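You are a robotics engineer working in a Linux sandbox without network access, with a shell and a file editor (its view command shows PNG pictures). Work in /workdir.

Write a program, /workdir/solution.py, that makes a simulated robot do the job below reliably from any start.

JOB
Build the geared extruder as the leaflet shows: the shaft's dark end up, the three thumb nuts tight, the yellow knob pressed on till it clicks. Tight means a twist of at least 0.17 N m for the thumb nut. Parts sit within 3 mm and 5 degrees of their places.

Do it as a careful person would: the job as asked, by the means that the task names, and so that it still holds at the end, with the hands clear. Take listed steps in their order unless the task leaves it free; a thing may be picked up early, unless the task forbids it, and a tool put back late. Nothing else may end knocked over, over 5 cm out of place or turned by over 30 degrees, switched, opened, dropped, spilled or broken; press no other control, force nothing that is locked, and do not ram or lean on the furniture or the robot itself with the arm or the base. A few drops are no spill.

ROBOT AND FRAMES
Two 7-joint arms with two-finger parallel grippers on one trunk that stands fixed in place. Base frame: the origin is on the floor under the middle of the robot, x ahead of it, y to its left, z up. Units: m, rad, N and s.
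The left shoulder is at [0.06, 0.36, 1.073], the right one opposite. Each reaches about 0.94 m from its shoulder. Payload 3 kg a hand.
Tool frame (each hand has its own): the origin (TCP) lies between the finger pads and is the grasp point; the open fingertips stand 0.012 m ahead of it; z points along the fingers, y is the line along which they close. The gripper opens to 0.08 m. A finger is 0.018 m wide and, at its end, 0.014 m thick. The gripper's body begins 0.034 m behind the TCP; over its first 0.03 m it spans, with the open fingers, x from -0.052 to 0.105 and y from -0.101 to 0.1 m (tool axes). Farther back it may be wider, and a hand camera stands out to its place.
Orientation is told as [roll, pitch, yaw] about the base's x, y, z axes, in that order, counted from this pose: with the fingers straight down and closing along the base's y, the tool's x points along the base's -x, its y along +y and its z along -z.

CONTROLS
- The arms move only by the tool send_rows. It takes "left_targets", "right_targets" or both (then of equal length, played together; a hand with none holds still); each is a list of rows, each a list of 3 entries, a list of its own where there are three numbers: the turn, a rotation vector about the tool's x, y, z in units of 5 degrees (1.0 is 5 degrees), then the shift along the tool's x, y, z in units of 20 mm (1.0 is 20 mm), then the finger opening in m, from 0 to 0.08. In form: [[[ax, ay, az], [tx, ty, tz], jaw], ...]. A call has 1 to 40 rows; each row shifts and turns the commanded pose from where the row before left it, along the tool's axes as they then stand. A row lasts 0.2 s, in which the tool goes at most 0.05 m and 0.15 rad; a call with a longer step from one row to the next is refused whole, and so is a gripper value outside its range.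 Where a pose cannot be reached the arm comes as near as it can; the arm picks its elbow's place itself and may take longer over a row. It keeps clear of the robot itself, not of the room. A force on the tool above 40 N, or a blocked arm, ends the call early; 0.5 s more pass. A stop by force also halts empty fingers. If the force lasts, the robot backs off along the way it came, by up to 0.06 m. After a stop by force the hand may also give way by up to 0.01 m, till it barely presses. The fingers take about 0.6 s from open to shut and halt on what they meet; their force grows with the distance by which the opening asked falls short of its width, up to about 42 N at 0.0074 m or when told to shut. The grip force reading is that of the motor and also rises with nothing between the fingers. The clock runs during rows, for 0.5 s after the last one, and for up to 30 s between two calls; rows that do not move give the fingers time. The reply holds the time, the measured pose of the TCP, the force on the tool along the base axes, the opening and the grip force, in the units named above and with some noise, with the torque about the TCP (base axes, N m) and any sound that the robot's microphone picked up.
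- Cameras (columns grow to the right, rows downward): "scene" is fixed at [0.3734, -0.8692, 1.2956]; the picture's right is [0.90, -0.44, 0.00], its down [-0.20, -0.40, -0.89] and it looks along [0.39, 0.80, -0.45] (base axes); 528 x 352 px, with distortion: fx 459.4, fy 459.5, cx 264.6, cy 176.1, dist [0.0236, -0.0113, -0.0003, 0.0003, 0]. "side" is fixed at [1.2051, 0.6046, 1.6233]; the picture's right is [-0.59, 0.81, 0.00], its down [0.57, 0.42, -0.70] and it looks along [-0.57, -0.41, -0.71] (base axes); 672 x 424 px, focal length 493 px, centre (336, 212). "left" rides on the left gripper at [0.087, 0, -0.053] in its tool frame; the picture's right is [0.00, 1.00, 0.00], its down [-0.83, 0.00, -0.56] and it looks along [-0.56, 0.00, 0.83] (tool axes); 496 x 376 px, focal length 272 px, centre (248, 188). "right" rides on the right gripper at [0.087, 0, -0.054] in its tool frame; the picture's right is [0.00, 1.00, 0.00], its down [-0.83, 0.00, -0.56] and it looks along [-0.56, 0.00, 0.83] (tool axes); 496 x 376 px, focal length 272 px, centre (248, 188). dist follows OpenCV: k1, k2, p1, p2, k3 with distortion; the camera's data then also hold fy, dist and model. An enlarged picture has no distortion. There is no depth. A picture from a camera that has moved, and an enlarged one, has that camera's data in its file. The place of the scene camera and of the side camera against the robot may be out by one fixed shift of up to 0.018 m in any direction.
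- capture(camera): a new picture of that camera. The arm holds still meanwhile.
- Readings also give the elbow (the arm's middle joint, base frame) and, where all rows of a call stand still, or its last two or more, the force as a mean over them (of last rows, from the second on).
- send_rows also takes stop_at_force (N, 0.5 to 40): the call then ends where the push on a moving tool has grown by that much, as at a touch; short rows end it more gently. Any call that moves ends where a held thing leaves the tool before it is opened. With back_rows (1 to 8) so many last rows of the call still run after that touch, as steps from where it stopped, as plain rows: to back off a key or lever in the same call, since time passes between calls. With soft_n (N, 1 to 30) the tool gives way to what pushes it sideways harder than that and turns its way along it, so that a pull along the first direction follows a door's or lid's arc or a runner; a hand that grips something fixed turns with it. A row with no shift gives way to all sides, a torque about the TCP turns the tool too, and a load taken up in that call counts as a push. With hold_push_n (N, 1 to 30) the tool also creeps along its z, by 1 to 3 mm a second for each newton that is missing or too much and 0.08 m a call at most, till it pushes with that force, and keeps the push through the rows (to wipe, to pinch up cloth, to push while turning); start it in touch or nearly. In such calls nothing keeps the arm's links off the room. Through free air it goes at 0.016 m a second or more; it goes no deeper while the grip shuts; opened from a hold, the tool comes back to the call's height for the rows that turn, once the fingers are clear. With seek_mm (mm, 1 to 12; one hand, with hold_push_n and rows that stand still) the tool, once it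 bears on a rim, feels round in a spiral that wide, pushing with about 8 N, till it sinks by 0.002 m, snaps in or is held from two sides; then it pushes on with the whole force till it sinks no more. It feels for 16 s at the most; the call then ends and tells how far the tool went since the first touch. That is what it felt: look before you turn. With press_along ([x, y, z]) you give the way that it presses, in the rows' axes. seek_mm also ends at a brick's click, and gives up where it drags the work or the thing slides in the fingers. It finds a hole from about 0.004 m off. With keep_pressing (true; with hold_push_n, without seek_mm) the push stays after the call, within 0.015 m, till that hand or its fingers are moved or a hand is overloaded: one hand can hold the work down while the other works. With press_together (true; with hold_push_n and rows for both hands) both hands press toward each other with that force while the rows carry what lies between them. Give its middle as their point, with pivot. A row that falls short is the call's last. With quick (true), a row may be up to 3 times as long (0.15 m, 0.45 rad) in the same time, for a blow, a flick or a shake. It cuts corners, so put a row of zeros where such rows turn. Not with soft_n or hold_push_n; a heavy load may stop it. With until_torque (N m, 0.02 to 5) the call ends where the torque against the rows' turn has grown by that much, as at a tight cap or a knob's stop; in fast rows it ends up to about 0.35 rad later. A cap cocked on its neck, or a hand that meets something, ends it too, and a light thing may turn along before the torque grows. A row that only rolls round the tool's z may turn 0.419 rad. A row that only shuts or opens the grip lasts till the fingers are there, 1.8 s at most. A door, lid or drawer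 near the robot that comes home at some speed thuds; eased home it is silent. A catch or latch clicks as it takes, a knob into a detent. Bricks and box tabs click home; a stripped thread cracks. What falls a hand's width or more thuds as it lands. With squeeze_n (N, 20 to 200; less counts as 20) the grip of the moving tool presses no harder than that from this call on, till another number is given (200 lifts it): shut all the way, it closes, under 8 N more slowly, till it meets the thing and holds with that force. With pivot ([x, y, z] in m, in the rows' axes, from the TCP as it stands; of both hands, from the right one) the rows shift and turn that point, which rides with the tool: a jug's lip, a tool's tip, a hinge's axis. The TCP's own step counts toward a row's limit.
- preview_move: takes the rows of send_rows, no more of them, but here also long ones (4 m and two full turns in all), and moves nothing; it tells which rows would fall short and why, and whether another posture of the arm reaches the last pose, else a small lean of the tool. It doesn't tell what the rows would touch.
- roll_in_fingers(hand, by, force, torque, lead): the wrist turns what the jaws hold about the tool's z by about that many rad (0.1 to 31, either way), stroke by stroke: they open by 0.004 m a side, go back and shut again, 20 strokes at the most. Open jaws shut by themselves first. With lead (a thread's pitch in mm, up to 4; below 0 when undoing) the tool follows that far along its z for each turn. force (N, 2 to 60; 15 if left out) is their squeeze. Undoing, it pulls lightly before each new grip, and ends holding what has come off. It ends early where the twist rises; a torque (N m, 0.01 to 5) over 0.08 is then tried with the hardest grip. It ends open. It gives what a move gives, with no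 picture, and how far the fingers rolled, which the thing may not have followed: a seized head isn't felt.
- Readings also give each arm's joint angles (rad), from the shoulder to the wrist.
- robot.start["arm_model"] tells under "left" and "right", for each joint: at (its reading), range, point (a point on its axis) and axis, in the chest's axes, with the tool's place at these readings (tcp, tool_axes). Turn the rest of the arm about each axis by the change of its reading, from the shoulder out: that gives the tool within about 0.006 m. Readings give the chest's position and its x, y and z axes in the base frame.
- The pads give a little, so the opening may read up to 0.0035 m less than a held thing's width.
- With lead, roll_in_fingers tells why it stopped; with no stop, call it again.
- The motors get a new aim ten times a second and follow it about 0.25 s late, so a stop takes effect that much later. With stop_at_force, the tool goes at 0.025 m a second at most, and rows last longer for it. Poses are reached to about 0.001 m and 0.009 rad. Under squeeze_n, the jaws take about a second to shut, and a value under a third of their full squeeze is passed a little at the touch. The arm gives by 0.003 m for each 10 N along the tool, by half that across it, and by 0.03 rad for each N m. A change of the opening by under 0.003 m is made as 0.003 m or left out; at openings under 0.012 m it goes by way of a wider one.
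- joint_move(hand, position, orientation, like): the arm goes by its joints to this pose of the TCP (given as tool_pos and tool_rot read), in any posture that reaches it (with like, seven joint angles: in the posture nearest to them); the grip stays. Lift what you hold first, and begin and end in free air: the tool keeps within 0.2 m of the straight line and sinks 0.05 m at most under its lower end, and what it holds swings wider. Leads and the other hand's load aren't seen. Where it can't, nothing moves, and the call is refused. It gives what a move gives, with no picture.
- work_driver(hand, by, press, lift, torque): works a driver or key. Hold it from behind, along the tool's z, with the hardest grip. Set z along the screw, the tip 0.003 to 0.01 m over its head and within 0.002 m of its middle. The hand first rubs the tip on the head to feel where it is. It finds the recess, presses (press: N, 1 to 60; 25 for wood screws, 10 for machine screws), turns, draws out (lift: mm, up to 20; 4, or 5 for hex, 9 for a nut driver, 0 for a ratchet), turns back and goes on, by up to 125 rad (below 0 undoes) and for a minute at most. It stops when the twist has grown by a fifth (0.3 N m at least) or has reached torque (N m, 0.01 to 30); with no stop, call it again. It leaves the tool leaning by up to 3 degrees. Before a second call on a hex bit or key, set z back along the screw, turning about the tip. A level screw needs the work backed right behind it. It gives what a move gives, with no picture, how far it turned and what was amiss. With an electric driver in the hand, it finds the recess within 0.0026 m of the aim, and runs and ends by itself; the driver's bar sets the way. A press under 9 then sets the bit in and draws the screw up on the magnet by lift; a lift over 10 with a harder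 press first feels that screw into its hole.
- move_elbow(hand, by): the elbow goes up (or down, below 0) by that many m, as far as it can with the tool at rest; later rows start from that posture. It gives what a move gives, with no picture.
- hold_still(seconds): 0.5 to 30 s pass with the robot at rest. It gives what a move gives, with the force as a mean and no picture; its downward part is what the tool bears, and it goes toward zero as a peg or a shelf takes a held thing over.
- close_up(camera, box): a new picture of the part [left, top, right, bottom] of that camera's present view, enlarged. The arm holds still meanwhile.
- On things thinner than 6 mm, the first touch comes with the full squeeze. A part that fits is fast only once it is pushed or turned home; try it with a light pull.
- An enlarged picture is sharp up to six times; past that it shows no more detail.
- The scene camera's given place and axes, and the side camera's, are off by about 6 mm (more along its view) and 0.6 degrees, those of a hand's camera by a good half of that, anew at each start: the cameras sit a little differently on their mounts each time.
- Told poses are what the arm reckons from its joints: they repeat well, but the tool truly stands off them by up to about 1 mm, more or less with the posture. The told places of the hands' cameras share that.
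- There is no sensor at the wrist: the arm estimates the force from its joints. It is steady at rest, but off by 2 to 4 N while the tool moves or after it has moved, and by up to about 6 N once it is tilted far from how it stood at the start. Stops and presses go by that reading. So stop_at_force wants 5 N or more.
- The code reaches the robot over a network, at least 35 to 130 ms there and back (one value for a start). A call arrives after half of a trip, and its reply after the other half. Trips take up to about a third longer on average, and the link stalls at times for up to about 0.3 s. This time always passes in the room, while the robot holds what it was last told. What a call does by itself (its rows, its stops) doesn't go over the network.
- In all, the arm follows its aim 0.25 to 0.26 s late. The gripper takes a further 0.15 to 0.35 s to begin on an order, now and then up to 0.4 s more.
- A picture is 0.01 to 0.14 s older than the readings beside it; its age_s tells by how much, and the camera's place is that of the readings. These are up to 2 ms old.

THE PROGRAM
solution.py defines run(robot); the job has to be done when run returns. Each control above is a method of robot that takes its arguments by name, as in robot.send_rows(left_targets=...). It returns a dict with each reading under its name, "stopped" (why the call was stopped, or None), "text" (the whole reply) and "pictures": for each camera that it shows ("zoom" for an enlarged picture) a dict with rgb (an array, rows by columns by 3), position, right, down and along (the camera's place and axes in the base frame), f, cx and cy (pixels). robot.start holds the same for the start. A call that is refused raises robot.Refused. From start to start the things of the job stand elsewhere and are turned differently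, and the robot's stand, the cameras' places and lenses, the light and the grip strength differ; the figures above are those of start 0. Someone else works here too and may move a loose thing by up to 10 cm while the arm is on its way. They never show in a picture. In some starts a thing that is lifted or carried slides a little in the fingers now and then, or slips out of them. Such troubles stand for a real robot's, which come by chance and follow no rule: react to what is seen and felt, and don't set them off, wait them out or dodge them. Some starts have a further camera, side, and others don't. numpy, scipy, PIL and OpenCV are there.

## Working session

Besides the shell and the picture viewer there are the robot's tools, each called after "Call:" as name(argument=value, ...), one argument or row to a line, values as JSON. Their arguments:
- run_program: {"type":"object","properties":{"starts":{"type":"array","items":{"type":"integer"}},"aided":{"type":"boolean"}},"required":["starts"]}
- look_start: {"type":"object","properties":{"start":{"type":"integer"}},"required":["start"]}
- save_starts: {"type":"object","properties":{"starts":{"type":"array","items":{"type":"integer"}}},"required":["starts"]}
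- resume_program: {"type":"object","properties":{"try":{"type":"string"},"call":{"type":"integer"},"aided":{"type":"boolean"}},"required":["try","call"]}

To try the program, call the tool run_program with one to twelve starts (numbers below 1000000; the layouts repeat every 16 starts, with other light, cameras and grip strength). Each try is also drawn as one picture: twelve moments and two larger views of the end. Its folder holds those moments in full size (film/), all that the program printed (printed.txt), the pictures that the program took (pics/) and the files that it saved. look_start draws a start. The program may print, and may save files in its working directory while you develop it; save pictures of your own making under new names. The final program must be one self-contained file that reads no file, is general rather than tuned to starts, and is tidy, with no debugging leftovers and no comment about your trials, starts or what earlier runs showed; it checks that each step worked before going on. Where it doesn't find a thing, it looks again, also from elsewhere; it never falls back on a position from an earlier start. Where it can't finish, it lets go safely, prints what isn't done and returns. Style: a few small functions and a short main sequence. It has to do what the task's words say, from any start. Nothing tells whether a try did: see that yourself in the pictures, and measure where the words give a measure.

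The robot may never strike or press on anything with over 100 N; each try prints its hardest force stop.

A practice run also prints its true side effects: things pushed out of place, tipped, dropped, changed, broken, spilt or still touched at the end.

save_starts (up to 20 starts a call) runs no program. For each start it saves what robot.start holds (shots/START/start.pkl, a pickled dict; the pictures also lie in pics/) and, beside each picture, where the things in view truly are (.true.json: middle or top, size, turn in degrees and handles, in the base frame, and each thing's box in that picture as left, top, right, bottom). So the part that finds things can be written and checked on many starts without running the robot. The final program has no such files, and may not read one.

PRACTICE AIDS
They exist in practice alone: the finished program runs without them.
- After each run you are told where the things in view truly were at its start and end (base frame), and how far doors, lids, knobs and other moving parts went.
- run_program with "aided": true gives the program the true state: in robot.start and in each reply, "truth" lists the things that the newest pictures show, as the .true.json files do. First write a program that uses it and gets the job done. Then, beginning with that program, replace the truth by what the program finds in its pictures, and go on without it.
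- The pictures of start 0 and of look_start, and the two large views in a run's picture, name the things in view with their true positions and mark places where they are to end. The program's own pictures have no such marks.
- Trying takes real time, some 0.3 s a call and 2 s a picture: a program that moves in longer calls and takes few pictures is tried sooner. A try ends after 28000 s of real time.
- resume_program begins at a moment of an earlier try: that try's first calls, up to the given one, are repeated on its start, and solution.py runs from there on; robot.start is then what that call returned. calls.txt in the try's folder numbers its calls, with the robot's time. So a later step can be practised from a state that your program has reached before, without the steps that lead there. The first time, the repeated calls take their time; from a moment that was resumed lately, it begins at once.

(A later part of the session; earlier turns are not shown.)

```bash
cd /workdir; ls; ls dev; wc -l dev/*.py; cat dev/geo.py
```

```text
dev
pics
runs
shots
solution.py
start0
__pycache__
arm.py
bench.py
campaign1.py
campaign2.py
dbg.py
geo.py
he8.pkl
kit.py
lg
lib.py
m_base.py
m_fing.py
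m_he.py
m_parts.py
meas.py
ortho.py
plan.py
t_plan.py
truthy.py
work.py
  153 dev/arm.py
  100 dev/bench.py
   44 dev/campaign1.py
   35 dev/campaign2.py
   90 dev/dbg.py
  246 dev/geo.py
   68 dev/kit.py
   66 dev/lib.py
   23 dev/m_base.py
   35 dev/m_fing.py
   32 dev/m_he.py
   50 dev/m_parts.py
   25 dev/meas.py
   12 dev/ortho.py
   95 dev/plan.py
   22 dev/t_plan.py
   14 dev/truthy.py
  252 dev/work.py
 1362 total
from collections import namedtuple
from functools import cache
from itertools import product

import cv2
import numpy as np
from numpy.linalg import inv, norm
from scipy.spatial.transform import Rotation

MM = 1e-3
X, Y, Z = np.eye(3)


def unit(v):
    return v / (norm(v, axis=-1, keepdims=True) + 1e-12)


def pose(at=(0, 0, 0), turn=(0, 0, 0)):
    T = np.eye(4)
    turn = np.asarray(turn, float)
    T[:3, :3] = turn if turn.ndim == 2 else Rotation.from_rotvec(turn).as_matrix()
    T[:3, 3] = at
    return T


def apply(T, points):
    return points @ T[:3, :3].T + T[:3, 3]


def turn_of(T):
    return Rotation.from_matrix(T[:3, :3]).as_rotvec()


def nudged(T, step):
    return pose(T[:3, 3] + step[:3], Rotation.from_rotvec(step[3:]).as_matrix() @ T[:3, :3])


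def gap_between(A, B):
    return np.r_[B[:3, 3] - A[:3, 3], turn_of(B @ inv(A))]


def ring(n=32, radii=(1,), phases=None):
    phases = np.arange(len(radii)) / len(radii) if phases is None else np.array(phases)
    a = 2 * np.pi * (np.arange(n)[:, None] + phases).ravel() / n
    return np.tile(radii, n)[:, None] * np.c_[np.cos(a), np.sin(a)]


def hull(*discs):
    points = np.vstack([ring(24) * r + (x, y) for x, y, r in discs]).astype(np.float32)
    return cv2.convexHull(points)[:, 0].astype(float)


FACETS = np.vstack([np.c_[ring(24), np.zeros(24)], Z, -Z])


def lathe(profile, outline=ring(), at=(0, 0, 0), turn=(0, 0, 0), solid=True):
    T = pose(np.array(at) * MM, turn)
    local = np.array([np.c_[outline * r, np.full(len(outline), z)] for r, z in profile]) * MM
    V = apply(T, local)
    W = np.roll(V, -1, 1)
    N = unit(np.cross(W[:-1] - V[1:], W[1:] - V[:-1]))
    edges = np.vstack([np.concatenate(e, -1).reshape(-1, 12) for e in (
        (V[1:-1], W[1:-1], N[:-1], N[1:]), (V[:-1], V[1:], np.roll(N, 1, 1), N))])
    normals = FACETS @ T[:3, :3].T
    planes = np.c_[normals, -(V.reshape(-1, 3) @ normals.T).max(0)]
    return edges[np.sum(edges[:, 6:9] * edges[:, 9:], 1) < 0.9999], planes if solid else None


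def tube(r, z0, z1, bore=0, edge=0, lead=0, **place):
    mouth = [(0, z0)] if not bore else [(bore, (z0 + z1) / 2), (bore, z0 + lead), (bore + lead, z0)]
    half = mouth + [(r - edge, z0), (r, z0 + edge)]
    return lathe(list(dict.fromkeys(half + [(a, z0 + z1 - z) for a, z in half[::-1]][:-1])) + [(half[0][0], z0 + z1 - half[0][1])], **place)


def slab(outline, z0, z1, **place):
    middle = outline.mean(0)
    at = np.array(place.pop("at", (0, 0, 0))) + pose(turn=place.get("turn", (0, 0, 0)))[:3, :2] @ middle
    return lathe([(0, z0), (1, z0), (1, z1), (0, z1)], outline - middle, at, **place)


def box(x0, x1, y0, y1, z0, z1, **place):
    return slab(np.array([(x0, y0), (x1, y0), (x1, y1), (x0, y1)], float), z0, z1, **place)


def mark(r, z, side=1, **place):
    return lathe([(r + .01, z), (r, z), (r, z - .01 * side)][::side], solid=False, **place)


def depth_in(planes, points):
    return -(planes[..., :3] @ points.T + planes[..., 3:]).max(1)


def cloud_of(pieces, pitch=5 * MM):
    points = []
    for edges, planes in pieces:
        if planes is not None:
            low, high = edges[:, :3].min(0), edges[:, :3].max(0)
            count = int(norm(edges[:, 3:6] - edges[:, :3], axis=1).max() / (pitch / 3)) + 2
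            top = np.mgrid[low[0]:high[0]:pitch, low[1]:high[1]:pitch, high[2] - 1e-5:high[2]:1].reshape(3, -1).T
            points += [np.linspace(edges[:, :3], edges[:, 3:6], count).reshape(-1, 3), top[depth_in(planes[None], top)[0] > 0]]
    points = np.vstack(points)
    points = points[np.argsort(-points[:, 2] - norm(points[:, :2], axis=1) / 2)]
    return points[np.unique(np.floor(points / (pitch / 2)), axis=0, return_index=True)[1]]


class Shape:
    def __init__(self, *pieces, spacing=1.0):
        self.planes = np.array([p for _, p in pieces if p is not None])
        rows = []
        for edges, own in pieces:
            a, b = edges[:, :3], edges[:, 3:6]
            length = norm(b - a, axis=1)
            count = np.ceil(length / (spacing * MM)).astype(int)
            k = np.repeat(np.arange(len(a)), count)
            share = (np.arange(len(k)) - (np.cumsum(count) - count)[k] + .5) / count[k]
            p, n1, n2 = a[k] + (b - a)[k] * share[:, None], edges[k, 6:9], edges[k, 9:]
            keep = np.ones(len(k), bool)
            others = np.array([q for _, q in pieces if q is not None and q is not own])
            if own is not None and len(others):
                u, v, w = ((depth_in(others, p + .2 * MM * unit(d)) > 0).any(0) for d in (n1 - n2, n2 - n1, n1 + n2))
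                keep = np.where(np.sum(n1 * n2, 1) > .8, ~w, (w == (u | v)) & ~(u & v))
            rows.append(np.c_[p, unit(b - a)[k], n1, n2, length[k] / count[k] / MM][keep])
        rows = np.vstack(rows)
        self.points, self.tangents, self.n1, self.n2 = np.split(rows[:, :12], 4, 1)
        self.weights = rows[:, 12]
        self.sharp = np.sum(self.n1 * self.n2, 1) < .8
        self.middle = (self.points.min(0) + self.points.max(0)) / 2
        self.radius = norm(self.points - self.middle, axis=1).max()

    def hides(self, points, eye, grow):
        start = (self.planes[..., :3] @ points.T + self.planes[..., 3:] - grow).astype(np.float32)
        end = (self.planes[..., :3] @ eye + self.planes[..., 3] - grow).astype(np.float32)[..., None]
        t = start / (start - end + 1e-12)
        enter = np.where(start > 0, np.where(end > 0, 2, t), 0).max(1)
        leave = np.where(end > 0, t, 1).min(1)
        return (enter < leave).any(0)

    def seen_from(self, eye):
        ray = eye - self.points
        f1, f2 = np.sum(ray * self.n1, 1) > 0, np.sum(ray * self.n2, 1) > 0
        k = np.flatnonzero((f1 != f2) | (self.sharp & f1))
        return k[~self.hides(self.points[k], eye, -.9 * MM)]


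class View:
    def __init__(self, picture, T):
        self.rgb, self.T, self.f = picture["rgb"], T, picture["f"]
        self.centre = np.array([picture["cx"], picture["cy"]]) - .5
        self.log = cv2.GaussianBlur(np.log(self.rgb.astype(np.float32) + 20), (0, 0), .8)
        self.blockers, self.grains = [], {}

    def project(self, points):
        q = apply(inv(self.T), points)
        return self.centre + self.f * q[..., :2] / np.maximum(q[..., 2:], MM)

    def holds(self, uv, margin=3):
        return np.all((uv >= margin) & (uv < np.array(self.rgb.shape[1::-1]) - 1 - margin), -1)

    def outline(self, shape, T, others=()):
        eye = self.T[:3, 3]
        k = shape.seen_from(apply(inv(T), eye))
        k = k[self.holds(self.project(apply(T, shape.points[k])))]
        for other, S in [*self.blockers, *others]:
            k = k[~other.hides(apply(inv(S) @ T, shape.points[k]), apply(inv(S), eye), .4 * MM)]
        points = apply(T, shape.points[k])
        uv = self.project(points)
        along = self.project(points + MM * shape.tangents[k] @ T[:3, :3].T) - uv
        return k, uv, unit(along), shape.weights[k] * norm(along, axis=1) * norm(points - eye, axis=1) / (self.f * MM)

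    def grain(self, shrink):
        if shrink not in self.grains:
            small = cv2.blur(self.log, (shrink | 1, shrink | 1))[::shrink, ::shrink]
            small = cv2.GaussianBlur(small, (0, 0), .7)
            slope = (cv2.Sobel(small, -1, 1, 0) + 1j * cv2.Sobel(small, -1, 0, 1)) / 8
            self.grains[shrink] = np.pad((slope ** 2).sum(2) / ((abs(slope) ** 2).sum(2) + .04 ** 2), 1)
        return self.grains[shrink]

    def match(self, shape, T, shifts, blur, others=()):
        _, uv, along, weight = self.outline(shape, T, others)
        middle = apply(T, shape.middle)
        shrink = max(1, round(blur * self.f / norm(middle - self.T[:3, 3])))
        grain = self.grain(shrink)
        at = np.rint((uv + (self.project(middle + shifts) - self.project(middle))[:, None]) / shrink).astype(int) + 1
        seen = grain[at[..., 1].clip(0, len(grain) - 1), at[..., 0].clip(0, grain.shape[1] - 1)]
        return -(seen @ (weight * (along @ (1, -1j)) ** 2)).real, weight.sum()

    def edges_across(self, uv, along, reach):
        across = np.c_[-along[:, 1], along[:, 0]]
        s = np.arange(-reach - 2, reach + 3)
        line = uv[:, None] + s[:, None] * across[:, None]
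        grids = [(line + t * along[:, None]).astype(np.float32) for t in (-2, 0, 2)]
        strip = sum(cv2.remap(self.log, g, None, cv2.INTER_LINEAR, borderMode=cv2.BORDER_REPLICATE) for g in grids) / 3
        g = norm(strip[:, 2:] - strip[:, :-2], axis=2)
        left, mid, right = g[:, :-2], g[:, 1:-1], g[:, 2:]
        peak = (mid > left) & (mid >= right)
        offset = s[2:-2] + np.where(peak, .5 * (right - left) / (2 * mid - left - right + 1e-9), 0)
        return across, offset, peak * mid ** 2 / (mid ** 2 + .12 ** 2) * (mid > .04)


def normal_terms(view, shape, T, blur, others=()):
    k, uv, along, weight = view.outline(shape, T, others)
    if len(k) < 5:
        return np.zeros((0, 6)), np.zeros(0), np.zeros(0), 0, 0
    points = apply(T, shape.points[k])
    q = apply(inv(view.T), points)
    scale = view.f / q[:, 2]
    sigma = max(1., blur * np.median(scale))
    across, offset, strength = view.edges_across(uv, along, int(2.5 * sigma + 1))
    share = strength * np.exp(-.5 * (offset / sigma) ** 2)
    mass = share.sum(1)
    miss = (share * offset).sum(1) / (mass + 1e-9) / scale
    normal = np.c_[across, -np.sum(across * q[:, :2], 1) / q[:, 2]] @ view.T[:3, :3].T
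    J = np.c_[normal, np.cross(points - T[:3, 3], normal)]
    w = weight * mass / (mass + .3) / (sigma / scale + .3 * MM) ** 2
    return J, miss, w, np.sum(weight * share.max(1)), weight.sum()


def fit(views, shape, T, spread=(.005, .2), blurs=(2, 2, 1, 1, 1, .5, .5, .5, .25, .25, .25, .12, .12, .12), others=()):
    first = T
    prior = np.diag(np.repeat(spread, 6 // len(spread)) ** -2.)
    for blur in blurs:
        A, b = prior.copy(), prior @ gap_between(T, first)
        found = total = 0
        for view in views:
            J, miss, w, hit, length = normal_terms(view, shape, T, blur * MM, others)
            A, b = A + J.T @ (J * w[:, None]), b + J.T @ (w * miss)
            found, total = found + hit, total + length
        T = nudged(T, np.linalg.solve(A, b))
    return T, found / (total + 1e-9)


def grid(reach, step):
    axes = [np.arange(-int(r / step), int(r / step) + 1) * step for r in reach]
    return np.stack(np.meshgrid(*axes), -1).reshape(-1, 3)


def ranked(views, shape, guesses, reach, blur, others=()):
    shifts, found = grid(reach, blur), []
    for T in guesses:
        hits, length = map(sum, zip(*(view.match(shape, T, shifts, blur, others) for view in views)))
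        found.append((hits.max() / (length + 10), pose(shifts[hits.argmax()]) @ T))
    return sorted(found, key=lambda item: -item[0])


def tilts(T, angles, count=8, about=np.zeros(3)):
    return [T] + [T @ pose(about, np.r_[axis, 0] * np.radians(a)) @ pose(-about) for a in angles for axis in ring(count)]
```

```bash
cd /workdir; cat dev/arm.py dev/kit.py
```

```text
from geo import *
from dbg import note  #D

UPPER_ARM, FOREARM, FOREARM_BEND, WRIST_OFFSET, WRIST_HEIGHT = .3266, .3928, .2116, .088, .207
FINGERS_DOWN = np.diag([-1., 1., -1., 1.])
STILL = [[0, 0, 0], [0, 0, 0]]
FINGER = [(9, 14.2, -6.5, 12.4), (9.5, 17.5, -12, -6.5), (10, 21.5, -18, -12), (11, 27, -34, -18)]
BODY = [(-17.5, 17.5, -102, 102, -55, -33.8), (-30, 30, -102, 102, -110, -55), (-52, -28, -18, 18, -85, -44.5),
        (0, 70, -17, 17, -110, -60), (70, 112, -22, 22, -90, -50), (-55, 55, -55, 55, -260, -105)]


def dot(a, b):
    return np.sum(a * b, -1, keepdims=True)


def camera_pose(picture):
    axes = np.c_[picture["right"], picture["down"], picture["along"]]
    return pose(picture["position"], Rotation.from_matrix(axes).as_matrix())


def hand_boxes(jaw):
    w = jaw / 2 / MM
    finger = [(-x, x, w, w + y, z0, z1) for x, y, z0, z1 in FINGER]
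    return np.array(finger + BODY).reshape(-1, 3, 2) * MM


def hand_corners(jaw):
    corners = np.array([c for spans in hand_boxes(jaw) for c in product(*spans)])
    return np.vstack([corners, corners * (1, -1, 1)])


def hand_clearance(tools, jaw, points, enough=.01):
    lowest = (tools[:, 2, :3] @ hand_corners(jaw).T + tools[:, 2, 3:]).min()
    points = points[points[:, 2] > lowest - enough].astype(np.float32)
    back = inv(tools).astype(np.float32)
    x, y, z = (back[:, k, :3] @ points.T + back[:, k, 3:] for k in range(3))
    y, gap = abs(y), np.full(len(tools), enough)
    for (x0, x1), (y0, y1), (z0, z1) in hand_boxes(jaw).tolist():
        outside = np.maximum(np.maximum(abs(x - (x0 + x1) / 2) - (x1 - x0) / 2, abs(y - (y0 + y1) / 2) - (y1 - y0) / 2),
                             abs(z - (z0 + z1) / 2) - (z1 - z0) / 2)
        gap = np.minimum(gap, outside.min(1, initial=enough))
    return gap


class Arm:
    def __init__(self, robot, name):
        self.robot, self.name, self.reading = robot, name, robot.start
        self.side = 1 if name == "left" else -1
        self.shoulder = np.add(robot.start["chest position"], robot.start["arm_model"][name]["point"][0])
        self.jaw = float(min(.08, self.width))
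        self.lens = robot.start["pictures"][name]
        self.mount = inv(self.tool) @ camera_pose(self.lens)
        self.trim, self.aim = np.eye(4), self.tool

    @property
    def tool(self):
        turn = Rotation.from_euler("xyz", self.reading[self.name + "_tool_rot"]).as_matrix()
        return pose(self.reading[self.name + "_tool_pos"], turn) @ FINGERS_DOWN

    @property
    def width(self):
        return self.reading[self.name + "_width"]

    def call(self, control, **args):
        reply = getattr(self.robot, control)(**args)
        if self.name + "_tool_pos" in reply:
            self.reading = reply
        return reply

    def wrist(self, at, axis):
        centre = at - WRIST_HEIGHT * axis
        forearm = centre - self.shoulder
        for _ in range(4):
            back = unit(dot(forearm, axis) * axis - forearm)
            span = centre + WRIST_OFFSET * back - self.shoulder
            d = norm(span, axis=-1, keepdims=True)
            dip = np.arccos(np.clip((d * d + FOREARM ** 2 - UPPER_ARM ** 2) / (2 * d * FOREARM), -1, 1)) + FOREARM_BEND
            forearm = np.cos(dip) * span / d + np.sin(dip) * unit(dot(span / d, Z) * span / d - Z)
        return back, d[..., 0], np.arctan2(-dot(forearm, back), dot(forearm, axis))[..., 0]

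    def posture(self, T):
        back, stretch, bend = self.wrist(T[..., :3, 3], T[..., :3, 2])
        spin = self.side * np.arctan2(dot(back, T[..., :3, 1]), dot(back, T[..., :3, 0]))[..., 0]
        return stretch, bend, (spin + 3.93) % (2 * np.pi) - 3.93

    def strain(self, T):
        stretch, bend, spin = self.posture(T)
        over = np.array([(stretch - .68) / .027, (.55 - bend) / .27, (abs(spin + .785) - 2.1) / .4]).clip(0)
        return np.where(over.max(0) < 1, (over ** 2).sum(0), np.inf)

    def posed(self, at, axis, spin):
        axis = unit(axis)
        back = self.wrist(np.asarray(at, float), axis)[0]
        return pose(at, np.c_[back, np.cross(axis, back), axis]) @ pose(turn=-self.side * spin * Z)

    def path(self, A, B, step):
        spins = self.posture(np.array([A, B]))[2]
        gap = gap_between(A, B)
        count = max(norm(gap[:3]) / step, np.hypot(spins[1] - spins[0], norm(B[:3, 2] - A[:3, 2])) / min(.4, 5 * step))
        shares = np.linspace(0, 1, int(count) + 2)[1:]
        if norm(gap[3:]) < .5:
            return [nudged(A, s * gap) for s in shares]
        return [self.posed(A[:3, 3] + s * (B - A)[:3, 3], A[:3, 2] + s * (B - A)[:3, 2], spins[0] + s * (spins[1] - spins[0])) for s in shares]

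    def rows(self, poses, stretch=1):
        rows = []
        for T in poses:
            step = gap_between(self.aim, T)
            count = int(max(norm(step[:3]) / .048, norm(step[3:]) / .145) / stretch) + 1
            for _ in range(count):
                shift, turn = step.reshape(2, 3) @ self.aim[:3, :3] / count
                rows.append([(turn / np.radians(5)).tolist(), (shift / .02).tolist(), self.jaw])
                self.aim = nudged(self.aim, step / count)
        return rows

    def send(self, rows, **options):
        for k in range(0, len(rows), 40):
            stopped = self.call("send_rows", **{self.name + "_targets": rows[k:k + 40]}, **options)["stopped"]
            if stopped:
                break
        error = gap_between(self.aim, self.tool)
        astray = stopped or "hold_push_n" in options or norm(error[:3]) > .002 or norm(error[3:]) > .02
        self.aim = nudged(self.aim, error * (1 if astray else .4 * any(row[:2] != STILL for row in rows)))
        return stopped

    def move(self, *goals, step=.04, **options):
        ends = [self.aim, *goals]
        return self.send(self.rows([T for A, B in zip(ends, goals) for T in self.path(A, B, step)]), **options)

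    def press(self, force, poses=None):
        down = (-self.aim[2, :3]).tolist()
        return self.send(self.rows(poses or [self.aim] * 3), hold_push_n=force, press_along=down)

    def shove(self, force, depth=.045):
        way = -Z - .15 * unit((self.aim[:3, 3] - self.shoulder) * (1, 1, 0))
        poses = [pose(way * d) @ self.aim for d in np.arange(2 * MM, depth, 2 * MM)]
        return self.send(self.rows(poses), stop_at_force=force)

    def wait(self, rows=2, **options):
        return self.send([STILL + [self.jaw]] * rows, **options)

    def grip(self, jaw, **options):
        self.jaw = float(np.clip(jaw, 0, .08))
        return self.wait(1, **options)

    def picture(self, points):
        height, width = self.lens["rgb"].shape[:2]
        size = np.array([width, height])
        uv = View(self.lens, self.tool @ self.mount @ self.trim).project(points)
        half = size / 2 * np.clip((np.ptp(uv, axis=0) / size).max(), 1 / 6, 1)
        middle = np.clip((uv.min(0) + uv.max(0)) / 2, half, size - half)
        box = [int(round(v)) for v in (*(middle - half), *(middle + half))]
        return self.call("close_up", camera=self.name, box=box)["pictures"]["zoom"]
from geo import *

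POSTS = [(24, 28), (24, -28), (-62, 0)]
POST_TOP, SHAFT_TOP, BOARD_TOP, TABLE_TOP = 52.7, 56, -49, -58


def rotations(count):
    return np.array([pose(turn=2 * np.pi * k / count * Z) for k in range(count)])


class Kind:
    def __init__(self, name, *pieces, grips=(), count=1, spins=48, reversible=False):
        self.name, self.shape, self.grips, self.count = name, Shape(*pieces), grips, count
        self.spins, self.reversible = rotations(spins), reversible
        self.phases = [pose(turn=2 * np.pi * k / spins * Z) for k in ((0, .25, -.25, .5) if 1 < spins < 48 else (0,))]
        self.height = self.shape.points[:, 2].max()
        self.cloud = cloud_of(pieces)


def lobed(n, r, depth):
    return ring(n, r - depth * np.array([0, .5, 1, .5]))


def toothed(n, tip, root):
    return ring(n, (root, tip, tip, root), (-.32, -.1, .1, .32))


def stud(r, z0, z1, edge, at):
    return lathe([(0, z0), (r, z0), (r, z1 - edge), (r - edge, z1), (0, z1)], ring(16), at=(*at, 0))


def cover_arm(x, y):
    return slab(hull((3, 0, 9), (np.hypot(x, y), 0, 9)), 0, 9, turn=np.arctan2(y, x) * Z), mark(3.3, 9, at=(x, y, 0))


def idler_end(side):
    outlet = dict(at=(-16, 0, 22.6), turn=-side * np.pi / 2 * X)
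    return (tube(6.95, 0, 36.6, 3.3, lead=.8, at=(0, 28 * side, 0)), box(-20.9, -3, 28 * side - 4.9, 28 * side + 4.9, 17, 27.6),
            slab(ring(6, phases=[.5]) * 4.2, 32.9, 37.1, **outlet), tube(2.75, 37.1, 39.9, **outlet))


BASE = Kind("base", slab(hull(*[(x, y, 10) for x, y in POSTS], (-57, 22, 0), (-57, -22, 0)), -9, 0), mark(11.2, 0),
            *[stud(2.8, 0, POST_TOP, 1, at) for at in POSTS], tube(5.1, 0, 1, at=(-35, 0, 0)), stud(2.5, 1, 21, .8, (-35, 0)), spins=1)
BEARING = Kind("bearing", tube(11, 0, 7, 4.1, lead=.6), mark(6, 7), mark(9.3, 7), mark(6, 0, -1), mark(9.3, 0, -1),
               grips=[(0, 0, 0, 7, 22, 0)], count=3, reversible=True)
SHAFT = Kind("shaft", tube(3.9, 0, 62, edge=.9), mark(3.92, 54), grips=[(0, 0, 30, 62, 7.8, 0)])
GEAR = Kind("large gear", slab(toothed(35, 27.4, 24.5), 0, 8.2), tube(9.8, 8.2, 16, 4.1, lead=.8),
            grips=[(0, 0, 8.2, 16, 19.6, 0), (0, 0, 0, 8.2, 54.6, 0)], spins=35)
PINION = Kind("pinion", slab(toothed(11, 9.7, 6.9), 0, 8.2), tube(7, 8.2, 18, 2.7, lead=.7), grips=[(0, 0, 8.2, 18, 14, a) for a in (0, 11, 22)], spins=11)
ROLLER = Kind("brass roller", tube(7, 0, 11, 4.15, lead=.9), grips=[(0, 0, 0, 11, 14, 0)], reversible=True)
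SLEEVE = Kind("nylon sleeve", tube(7, 0, 8, 4.1, lead=.9), grips=[(0, 0, 0, 8, 14, 0)], reversible=True)
SPACER = Kind("long spacer", tube(7, 0, 36.6, 3.3, lead=.8), grips=[(0, 0, 0, 36.6, 14, 0)], reversible=True)
IDLER = Kind("idler bridge", box(-6.9, 6, -23, 23, 12, 16.6), tube(6, 16.6, 18.4, at=(-4.3, 0, 0)), stud(3.9, 18.4, 27.9, 1, (-4.3, 0)),
             *idler_end(1), *idler_end(-1), spins=1,
             grips=[(0, 0, 0, 36.6, 69.9, a) for a in (0, 180)] + [(0, y, 0, 36.6, 13.9, a) for y in (28, -28) for a in range(0, 360, 30)])
COVER = Kind("cover", tube(17, 0, 9), mark(11.2, 9), *[piece for at in POSTS for piece in cover_arm(*at)], spins=1,
             grips=[(*unit(np.array(at)) * 31, 0, 9, 18, np.degrees(np.arctan2(at[1], at[0])) + a) for at in POSTS for a in (0, 180)])
NUT = Kind("thumb nut", slab(lobed(12, 12, 1), 4.9, 13.9), tube(6.9, 0, 4.9), mark(4.6, 13.9), grips=[(0, 0, 4.9, 13.9, 23.4, 15)], count=3, spins=12)
KNOB = Kind("knob", slab(lobed(8, 13, 1.45), 8, 17), tube(7.7, 0, 8), grips=[(0, 0, 8, 17, 24.2, 22.5), (0, 0, 8, 17, 26, 0)], spins=8)
KINDS = [BEARING, SHAFT, GEAR, PINION, ROLLER, SLEEVE, SPACER, IDLER, COVER, NUT, KNOB]

HOLDERS = [(-140, -50, 7, 6), (-200, -50, 7, 6), (-260, -50, 7, 6), (-320, -50, 10, 16), (-310, 60, 6, 6), (-310, 5, 6, 6), (-225, 25, 12, 6),
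           (-145, 15, 6, 6), (110, 18, 3, 8), (110, -38, 3, 8), (175, -50, 3, 8)]
BOARD = box(-365, 335, -106, 124, TABLE_TOP, BOARD_TOP)
JIG = [BOARD, box(-57, -13, -22, 22, BOARD_TOP, -9), box(171, 180, 26, 54, BOARD_TOP, BOARD_TOP + 10), box(243, 253, 5, 75, BOARD_TOP, BOARD_TOP + 10),
       *[tube(r, BOARD_TOP, BOARD_TOP + h, at=(x, y, 0)) for x, y, r, h in HOLDERS],
       *[tube(3, BOARD_TOP, BOARD_TOP + 12, at=(x, y, 0)) for x, y, _, _ in HOLDERS], *[tube(6, BOARD_TOP, -9, at=(*at, 0)) for at in POSTS[:2]]]
JIG_CLOUD = cloud_of(JIG)
```

```bash
cd /workdir; cat dev/plan.py dev/bench.py
```

```text
from arm import *
from kit import *

GAP = 1.8 * MM
PITCHES = [0] + [sign * a for a in (4, 8, 12, 16, 22, 29, 36, 44, 52, 62, 74) for sign in (1, -1)]
DEPTHS = (4, 5.3, 7, 9.5, 13, 18, 25)
FLIP = pose(turn=np.pi * X)
Grasp = namedtuple("Grasp", "cost tool width")
Plan = namedtuple("Plan", "cost arm grasp start goal")


def raised(T, height):
    return pose(height * Z) @ T


def tilt_of(T):
    return np.arccos(np.clip(T[..., 2, 2], -1, 1))


def crowding(gap):
    return np.where(gap > .7 * MM, (2 * MM / np.maximum(gap, .1 * MM)) ** 2, np.inf)


@cache
def grasps_of(kind, depths=DEPTHS):
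    found = []
    for x, y, z0, z1, width, heading in kind.grips:
        top = pose(np.array([x, y, z1]) * MM, np.radians(heading) * Z)
        line = apply(top, -np.arange(.125, z1 - z0, .25)[:, None] * Z * MM)
        choices = list(product(np.radians(PITCHES), (-7.5, -5, -2.5, 0, 2.5, 5, 7.5), depths))
        tools = np.array([top @ pose(turn=pitch * Y) @ FINGERS_DOWN for pitch, _, _ in choices])
        for tool, (_, offset, depth) in zip(tools, choices):
            tip = min(apply(tool, np.array([(side * 9, 0, 12.4) for side in (1, -1)]) * MM)[:, 2])
            tool[:3, 3] = apply(top, (-depth * MM - tip + top[2, 3]) * Z) - tool[:3, :3] @ (offset * MM * X + 12.4 * MM * Z) * (1, 1, 0)
        gaps = hand_clearance(tools, width * MM + 2 * GAP, kind.cloud)
        for tool, gap, (pitch, _, _) in zip(tools, gaps, choices):
            across, _, along = apply(inv(tool), line).T / MM
            held = across[(abs(across) < 8.5) & (along > -5) & (along < 12.4)]
            if len(held) >= 11:
                lever = norm(apply(inv(tool), kind.shape.middle)[:2]) / .02
                cost = (18 / len(held)) ** 2 + (held.mean() / 7) ** 2 + (pitch / .45) ** 2 + crowding(gap) / 2 + lever
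                found.append(Grasp(float(cost), tool, width * MM))
    return sorted((g for g in found if g.cost < np.inf), key=lambda g: g.cost)


def alike(kind, T):
    poses = T @ kind.spins
    return np.vstack([poses, poses @ pose(kind.height * Z) @ FLIP]) if kind.reversible else poses


class Room:
    def __init__(self, base, things, near):
        clouds = [apply(base, JIG_CLOUD), apply(base, BASE.cloud), *[apply(t.T, t.kind.cloud) for t in things]]
        points = np.vstack(clouds)
        distance = norm(points[:, :2] - near[:2], axis=1)
        self.base, self.points = base, points[(distance < .06) | (distance < .15) & (np.arange(len(points)) % 3 == 0)]

    def clearance(self, tools, jaw, enough=.008):
        local = inv(self.base) @ tools
        _, y, z = (local[:, :3, :3] @ hand_corners(jaw).T + local[:, :3, 3:]).transpose(1, 0, 2)
        height = z - TABLE_TOP * MM
        leaflet = np.where(height < .32, .16 + .4 * height - y, 1)
        return np.minimum(hand_clearance(tools, jaw, self.points, enough), np.minimum(height, leaflet).min(1))

    def cheapest(self, arm, tools, jaw, costs, limit):
        costs = costs + np.maximum(arm.strain(tools), arm.strain(raised(tools, .06)))
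        order = np.argsort(costs)
        best, choice = limit, None
        for k in np.array_split(order, len(order) // 12 + 1):
            k = k[costs[k] < best]
            if len(k):
                total = costs[k] + crowding(self.clearance(tools[k], jaw))
                for j in np.argsort(total):
                    if total[j] < best and self.clearance(np.array([raised(tools[k[j]], h) for h in (.005, .012, .025)]), jaw).min() > .7 * MM:
                        best, choice = total[j], k[j]
        return best, choice


def best_plan(arms, grasps, starts, here, goals, goal_costs, there, limit=40):
    best = Plan(limit, None, None, None, None)
    for grasp in grasps:
        if grasp.cost >= best.cost:
            break
        jaw = grasp.width + 2 * GAP
        for arm in arms:
            picks, places = starts @ grasp.tool, goals @ grasp.tool
            pick_costs = np.where(tilt_of(picks) > np.radians(125), (abs(picks[:, 2, 1]) / .15) ** 2, np.inf)
            spare = best.cost - grasp.cost
            least = (pick_costs + arm.strain(picks)).min()
            place_cost, goal = there.cheapest(arm, places, jaw, goal_costs, spare - least)
            if goal is not None:
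                pick_cost, start = here.cheapest(arm, picks, jaw, pick_costs, spare - place_cost)
                if start is not None:
                    best = Plan(grasp.cost + pick_cost + place_cost, arm, grasp, starts[start], goals[goal])
    return best if best.arm else None
from plan import *
from scipy.optimize import least_squares
from dbg import trace  #D

CUBE = np.array(list(product((-1, 1), repeat=3)))
COARSE = (4, 4, 3, 3, 2, 2, 1, 1, 1, .5, .5, .5, .25, .25, .25, .12, .12)
FINE = COARSE[5:]
LEANS = np.array([pose(turn=a * Z) @ pose(turn=p * Y) @ FINGERS_DOWN for a, p in product(np.radians(range(0, 360, 15)), np.radians(range(-20, 56, 5)))])


class Thing:
    def __init__(self, kind, T):
        self.kind, self.T, self.seated = kind, T, False

    @property
    def middle(self):
        return apply(self.T, self.kind.shape.middle)

    def extent(self, margin):
        return (apply(self.T, self.kind.cloud[::7])[:, None] + margin * CUBE).reshape(-1, 3)


def fingers(jaw):
    return Shape(*[box(*(spans * [[1], [side], [1]] / MM).ravel()) for spans in hand_boxes(jaw)[:len(FINGER) + 1] for side in (1, -1)], spacing=50)


def lookouts(arm, target, distance):
    tools = LEANS.copy()
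    cameras = tools @ arm.mount
    tools[:, :3, 3] = target - distance * cameras[:, :3, 2] - cameras[:, :3, 3]
    return tools[arm.strain(tools) < np.inf]


class Bench:
    def __init__(self, robot):
        self.arms = [Arm(robot, "left"), Arm(robot, "right")]
        self.base, self.things = None, []

    def room(self, near, without=None):
        return Room(self.base.T, [t for t in self.things if t is not without], near)

    def move_base(self, T):
        for thing in self.things:
            if thing.seated:
                thing.T = T @ inv(self.base.T) @ thing.T
        self.base.T = T

    def travel(self, arm, goal, load=np.zeros((0, 3))):
        for other in self.arms:
            if other is not arm and abs(other.tool[1, 3]) < .4 or other is not arm and other.tool[0, 3] > .6:
                self.travel_alone(other, other.posed([.5, .45 * other.side, 1.02], -Z, other.posture(other.tool)[2]))
        return self.travel_alone(arm, goal, load)

    def travel_alone(self, arm, goal, load=np.zeros((0, 3))):
        points = np.vstack([hand_corners(arm.jaw), load])
        floor = self.base.T[2, 3] + .09 if self.base else .9
        way = [raised(T, max(0, floor - apply(T, points)[:, 2].min())) for T in [arm.aim, *arm.path(arm.aim, goal, .06)]]
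        rise, drop = (arm.path(A, B, .04) if norm(A - B) > .005 else [] for A, B in ((arm.aim, way[0]), (way[-1], goal)))
        return arm.send(arm.rows(rise + way + way[-1:] * bool(drop) + drop + [goal] * 3, 3), quick=True)

    def view(self, arm, points):
        picture = arm.picture(points)
        view = View(picture, camera_pose(picture) @ arm.trim)
        view.tool = camera_pose(picture) @ inv(arm.mount)
        view.blockers = [(fingers(arm.width), view.tool)]
        return view

    def measure(self, thing, views, spread, blurs=FINE, reach=(0, 0, 0), guesses=None):
        others = [(t.kind.shape, t.T) for t in [self.base, *self.things] if t is not thing and norm(t.middle - thing.middle) < .09]
        guesses = [T @ phase for T in guesses or [thing.T] for phase in thing.kind.phases]
        starts = ranked(views, thing.kind.shape, guesses, reach, .6 * MM, others)[:3]
        T, score = max((fit(views, thing.kind.shape, T, spread, blurs, others) for _, T in starts), key=lambda found: found[1])
        trace(thing, views, T, score, others)  #D
        return T, score

    def calibrate(self, arm):
        tools = lookouts(arm, self.base.middle, .2)
        tools = tools[(self.room(self.base.middle).clearance(tools, .08, .03) > .025) & ((tools @ arm.mount)[:, 2, 2] < -.7)]
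        chosen = [tools[np.argmin(arm.posture(tools)[2])]]
        while len(chosen) < 5:
            apart = np.min([norm((tools - T)[:, :3, 0], axis=1) + 2 * norm((tools - T)[:, :3, 2], axis=1) for T in chosen], 0)
            chosen.append(tools[np.argmax(apart - .2 * arm.strain(tools))])
        chosen.sort(key=lambda T: arm.posture(T)[2], reverse=bool(arm.posture(arm.tool)[2] > -.8))
        sights = []
        for tool in chosen:
            self.travel(arm, tool)
            view = self.view(arm, self.base.extent(.006))
            T, score = self.measure(self.base, [view], (.006, .03), COARSE)
            if score > .5:
                sights.append((view.T, inv(view.T) @ T))

        def misses(x):
            seen = [camera @ pose(x[:3], x[3:6]) @ base for camera, base in sights]
            mean = nudged(self.base.T, x[6:])
            return np.concatenate([np.r_[(T - mean)[:3, 3] / .0005, turn_of(T @ inv(mean)) / .002] for T in seen] + [x[:3] / .003, x[3:6] / .006])

        x = least_squares(misses, np.zeros(12), x_scale=MM, loss="soft_l1").x
        print('  calibration', arm.name, x[:3] / MM, np.degrees(x[3:6]), 'base', x[6:9] / MM, np.degrees(x[9:]), 'rms', misses(x)[:-6].reshape(-1, 6).std(0) * np.repeat([.5, .115], 3))  #D
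        arm.trim = arm.trim @ pose(x[:3], x[3:6])
        self.move_base(nudged(self.base.T, x[6:]))
```

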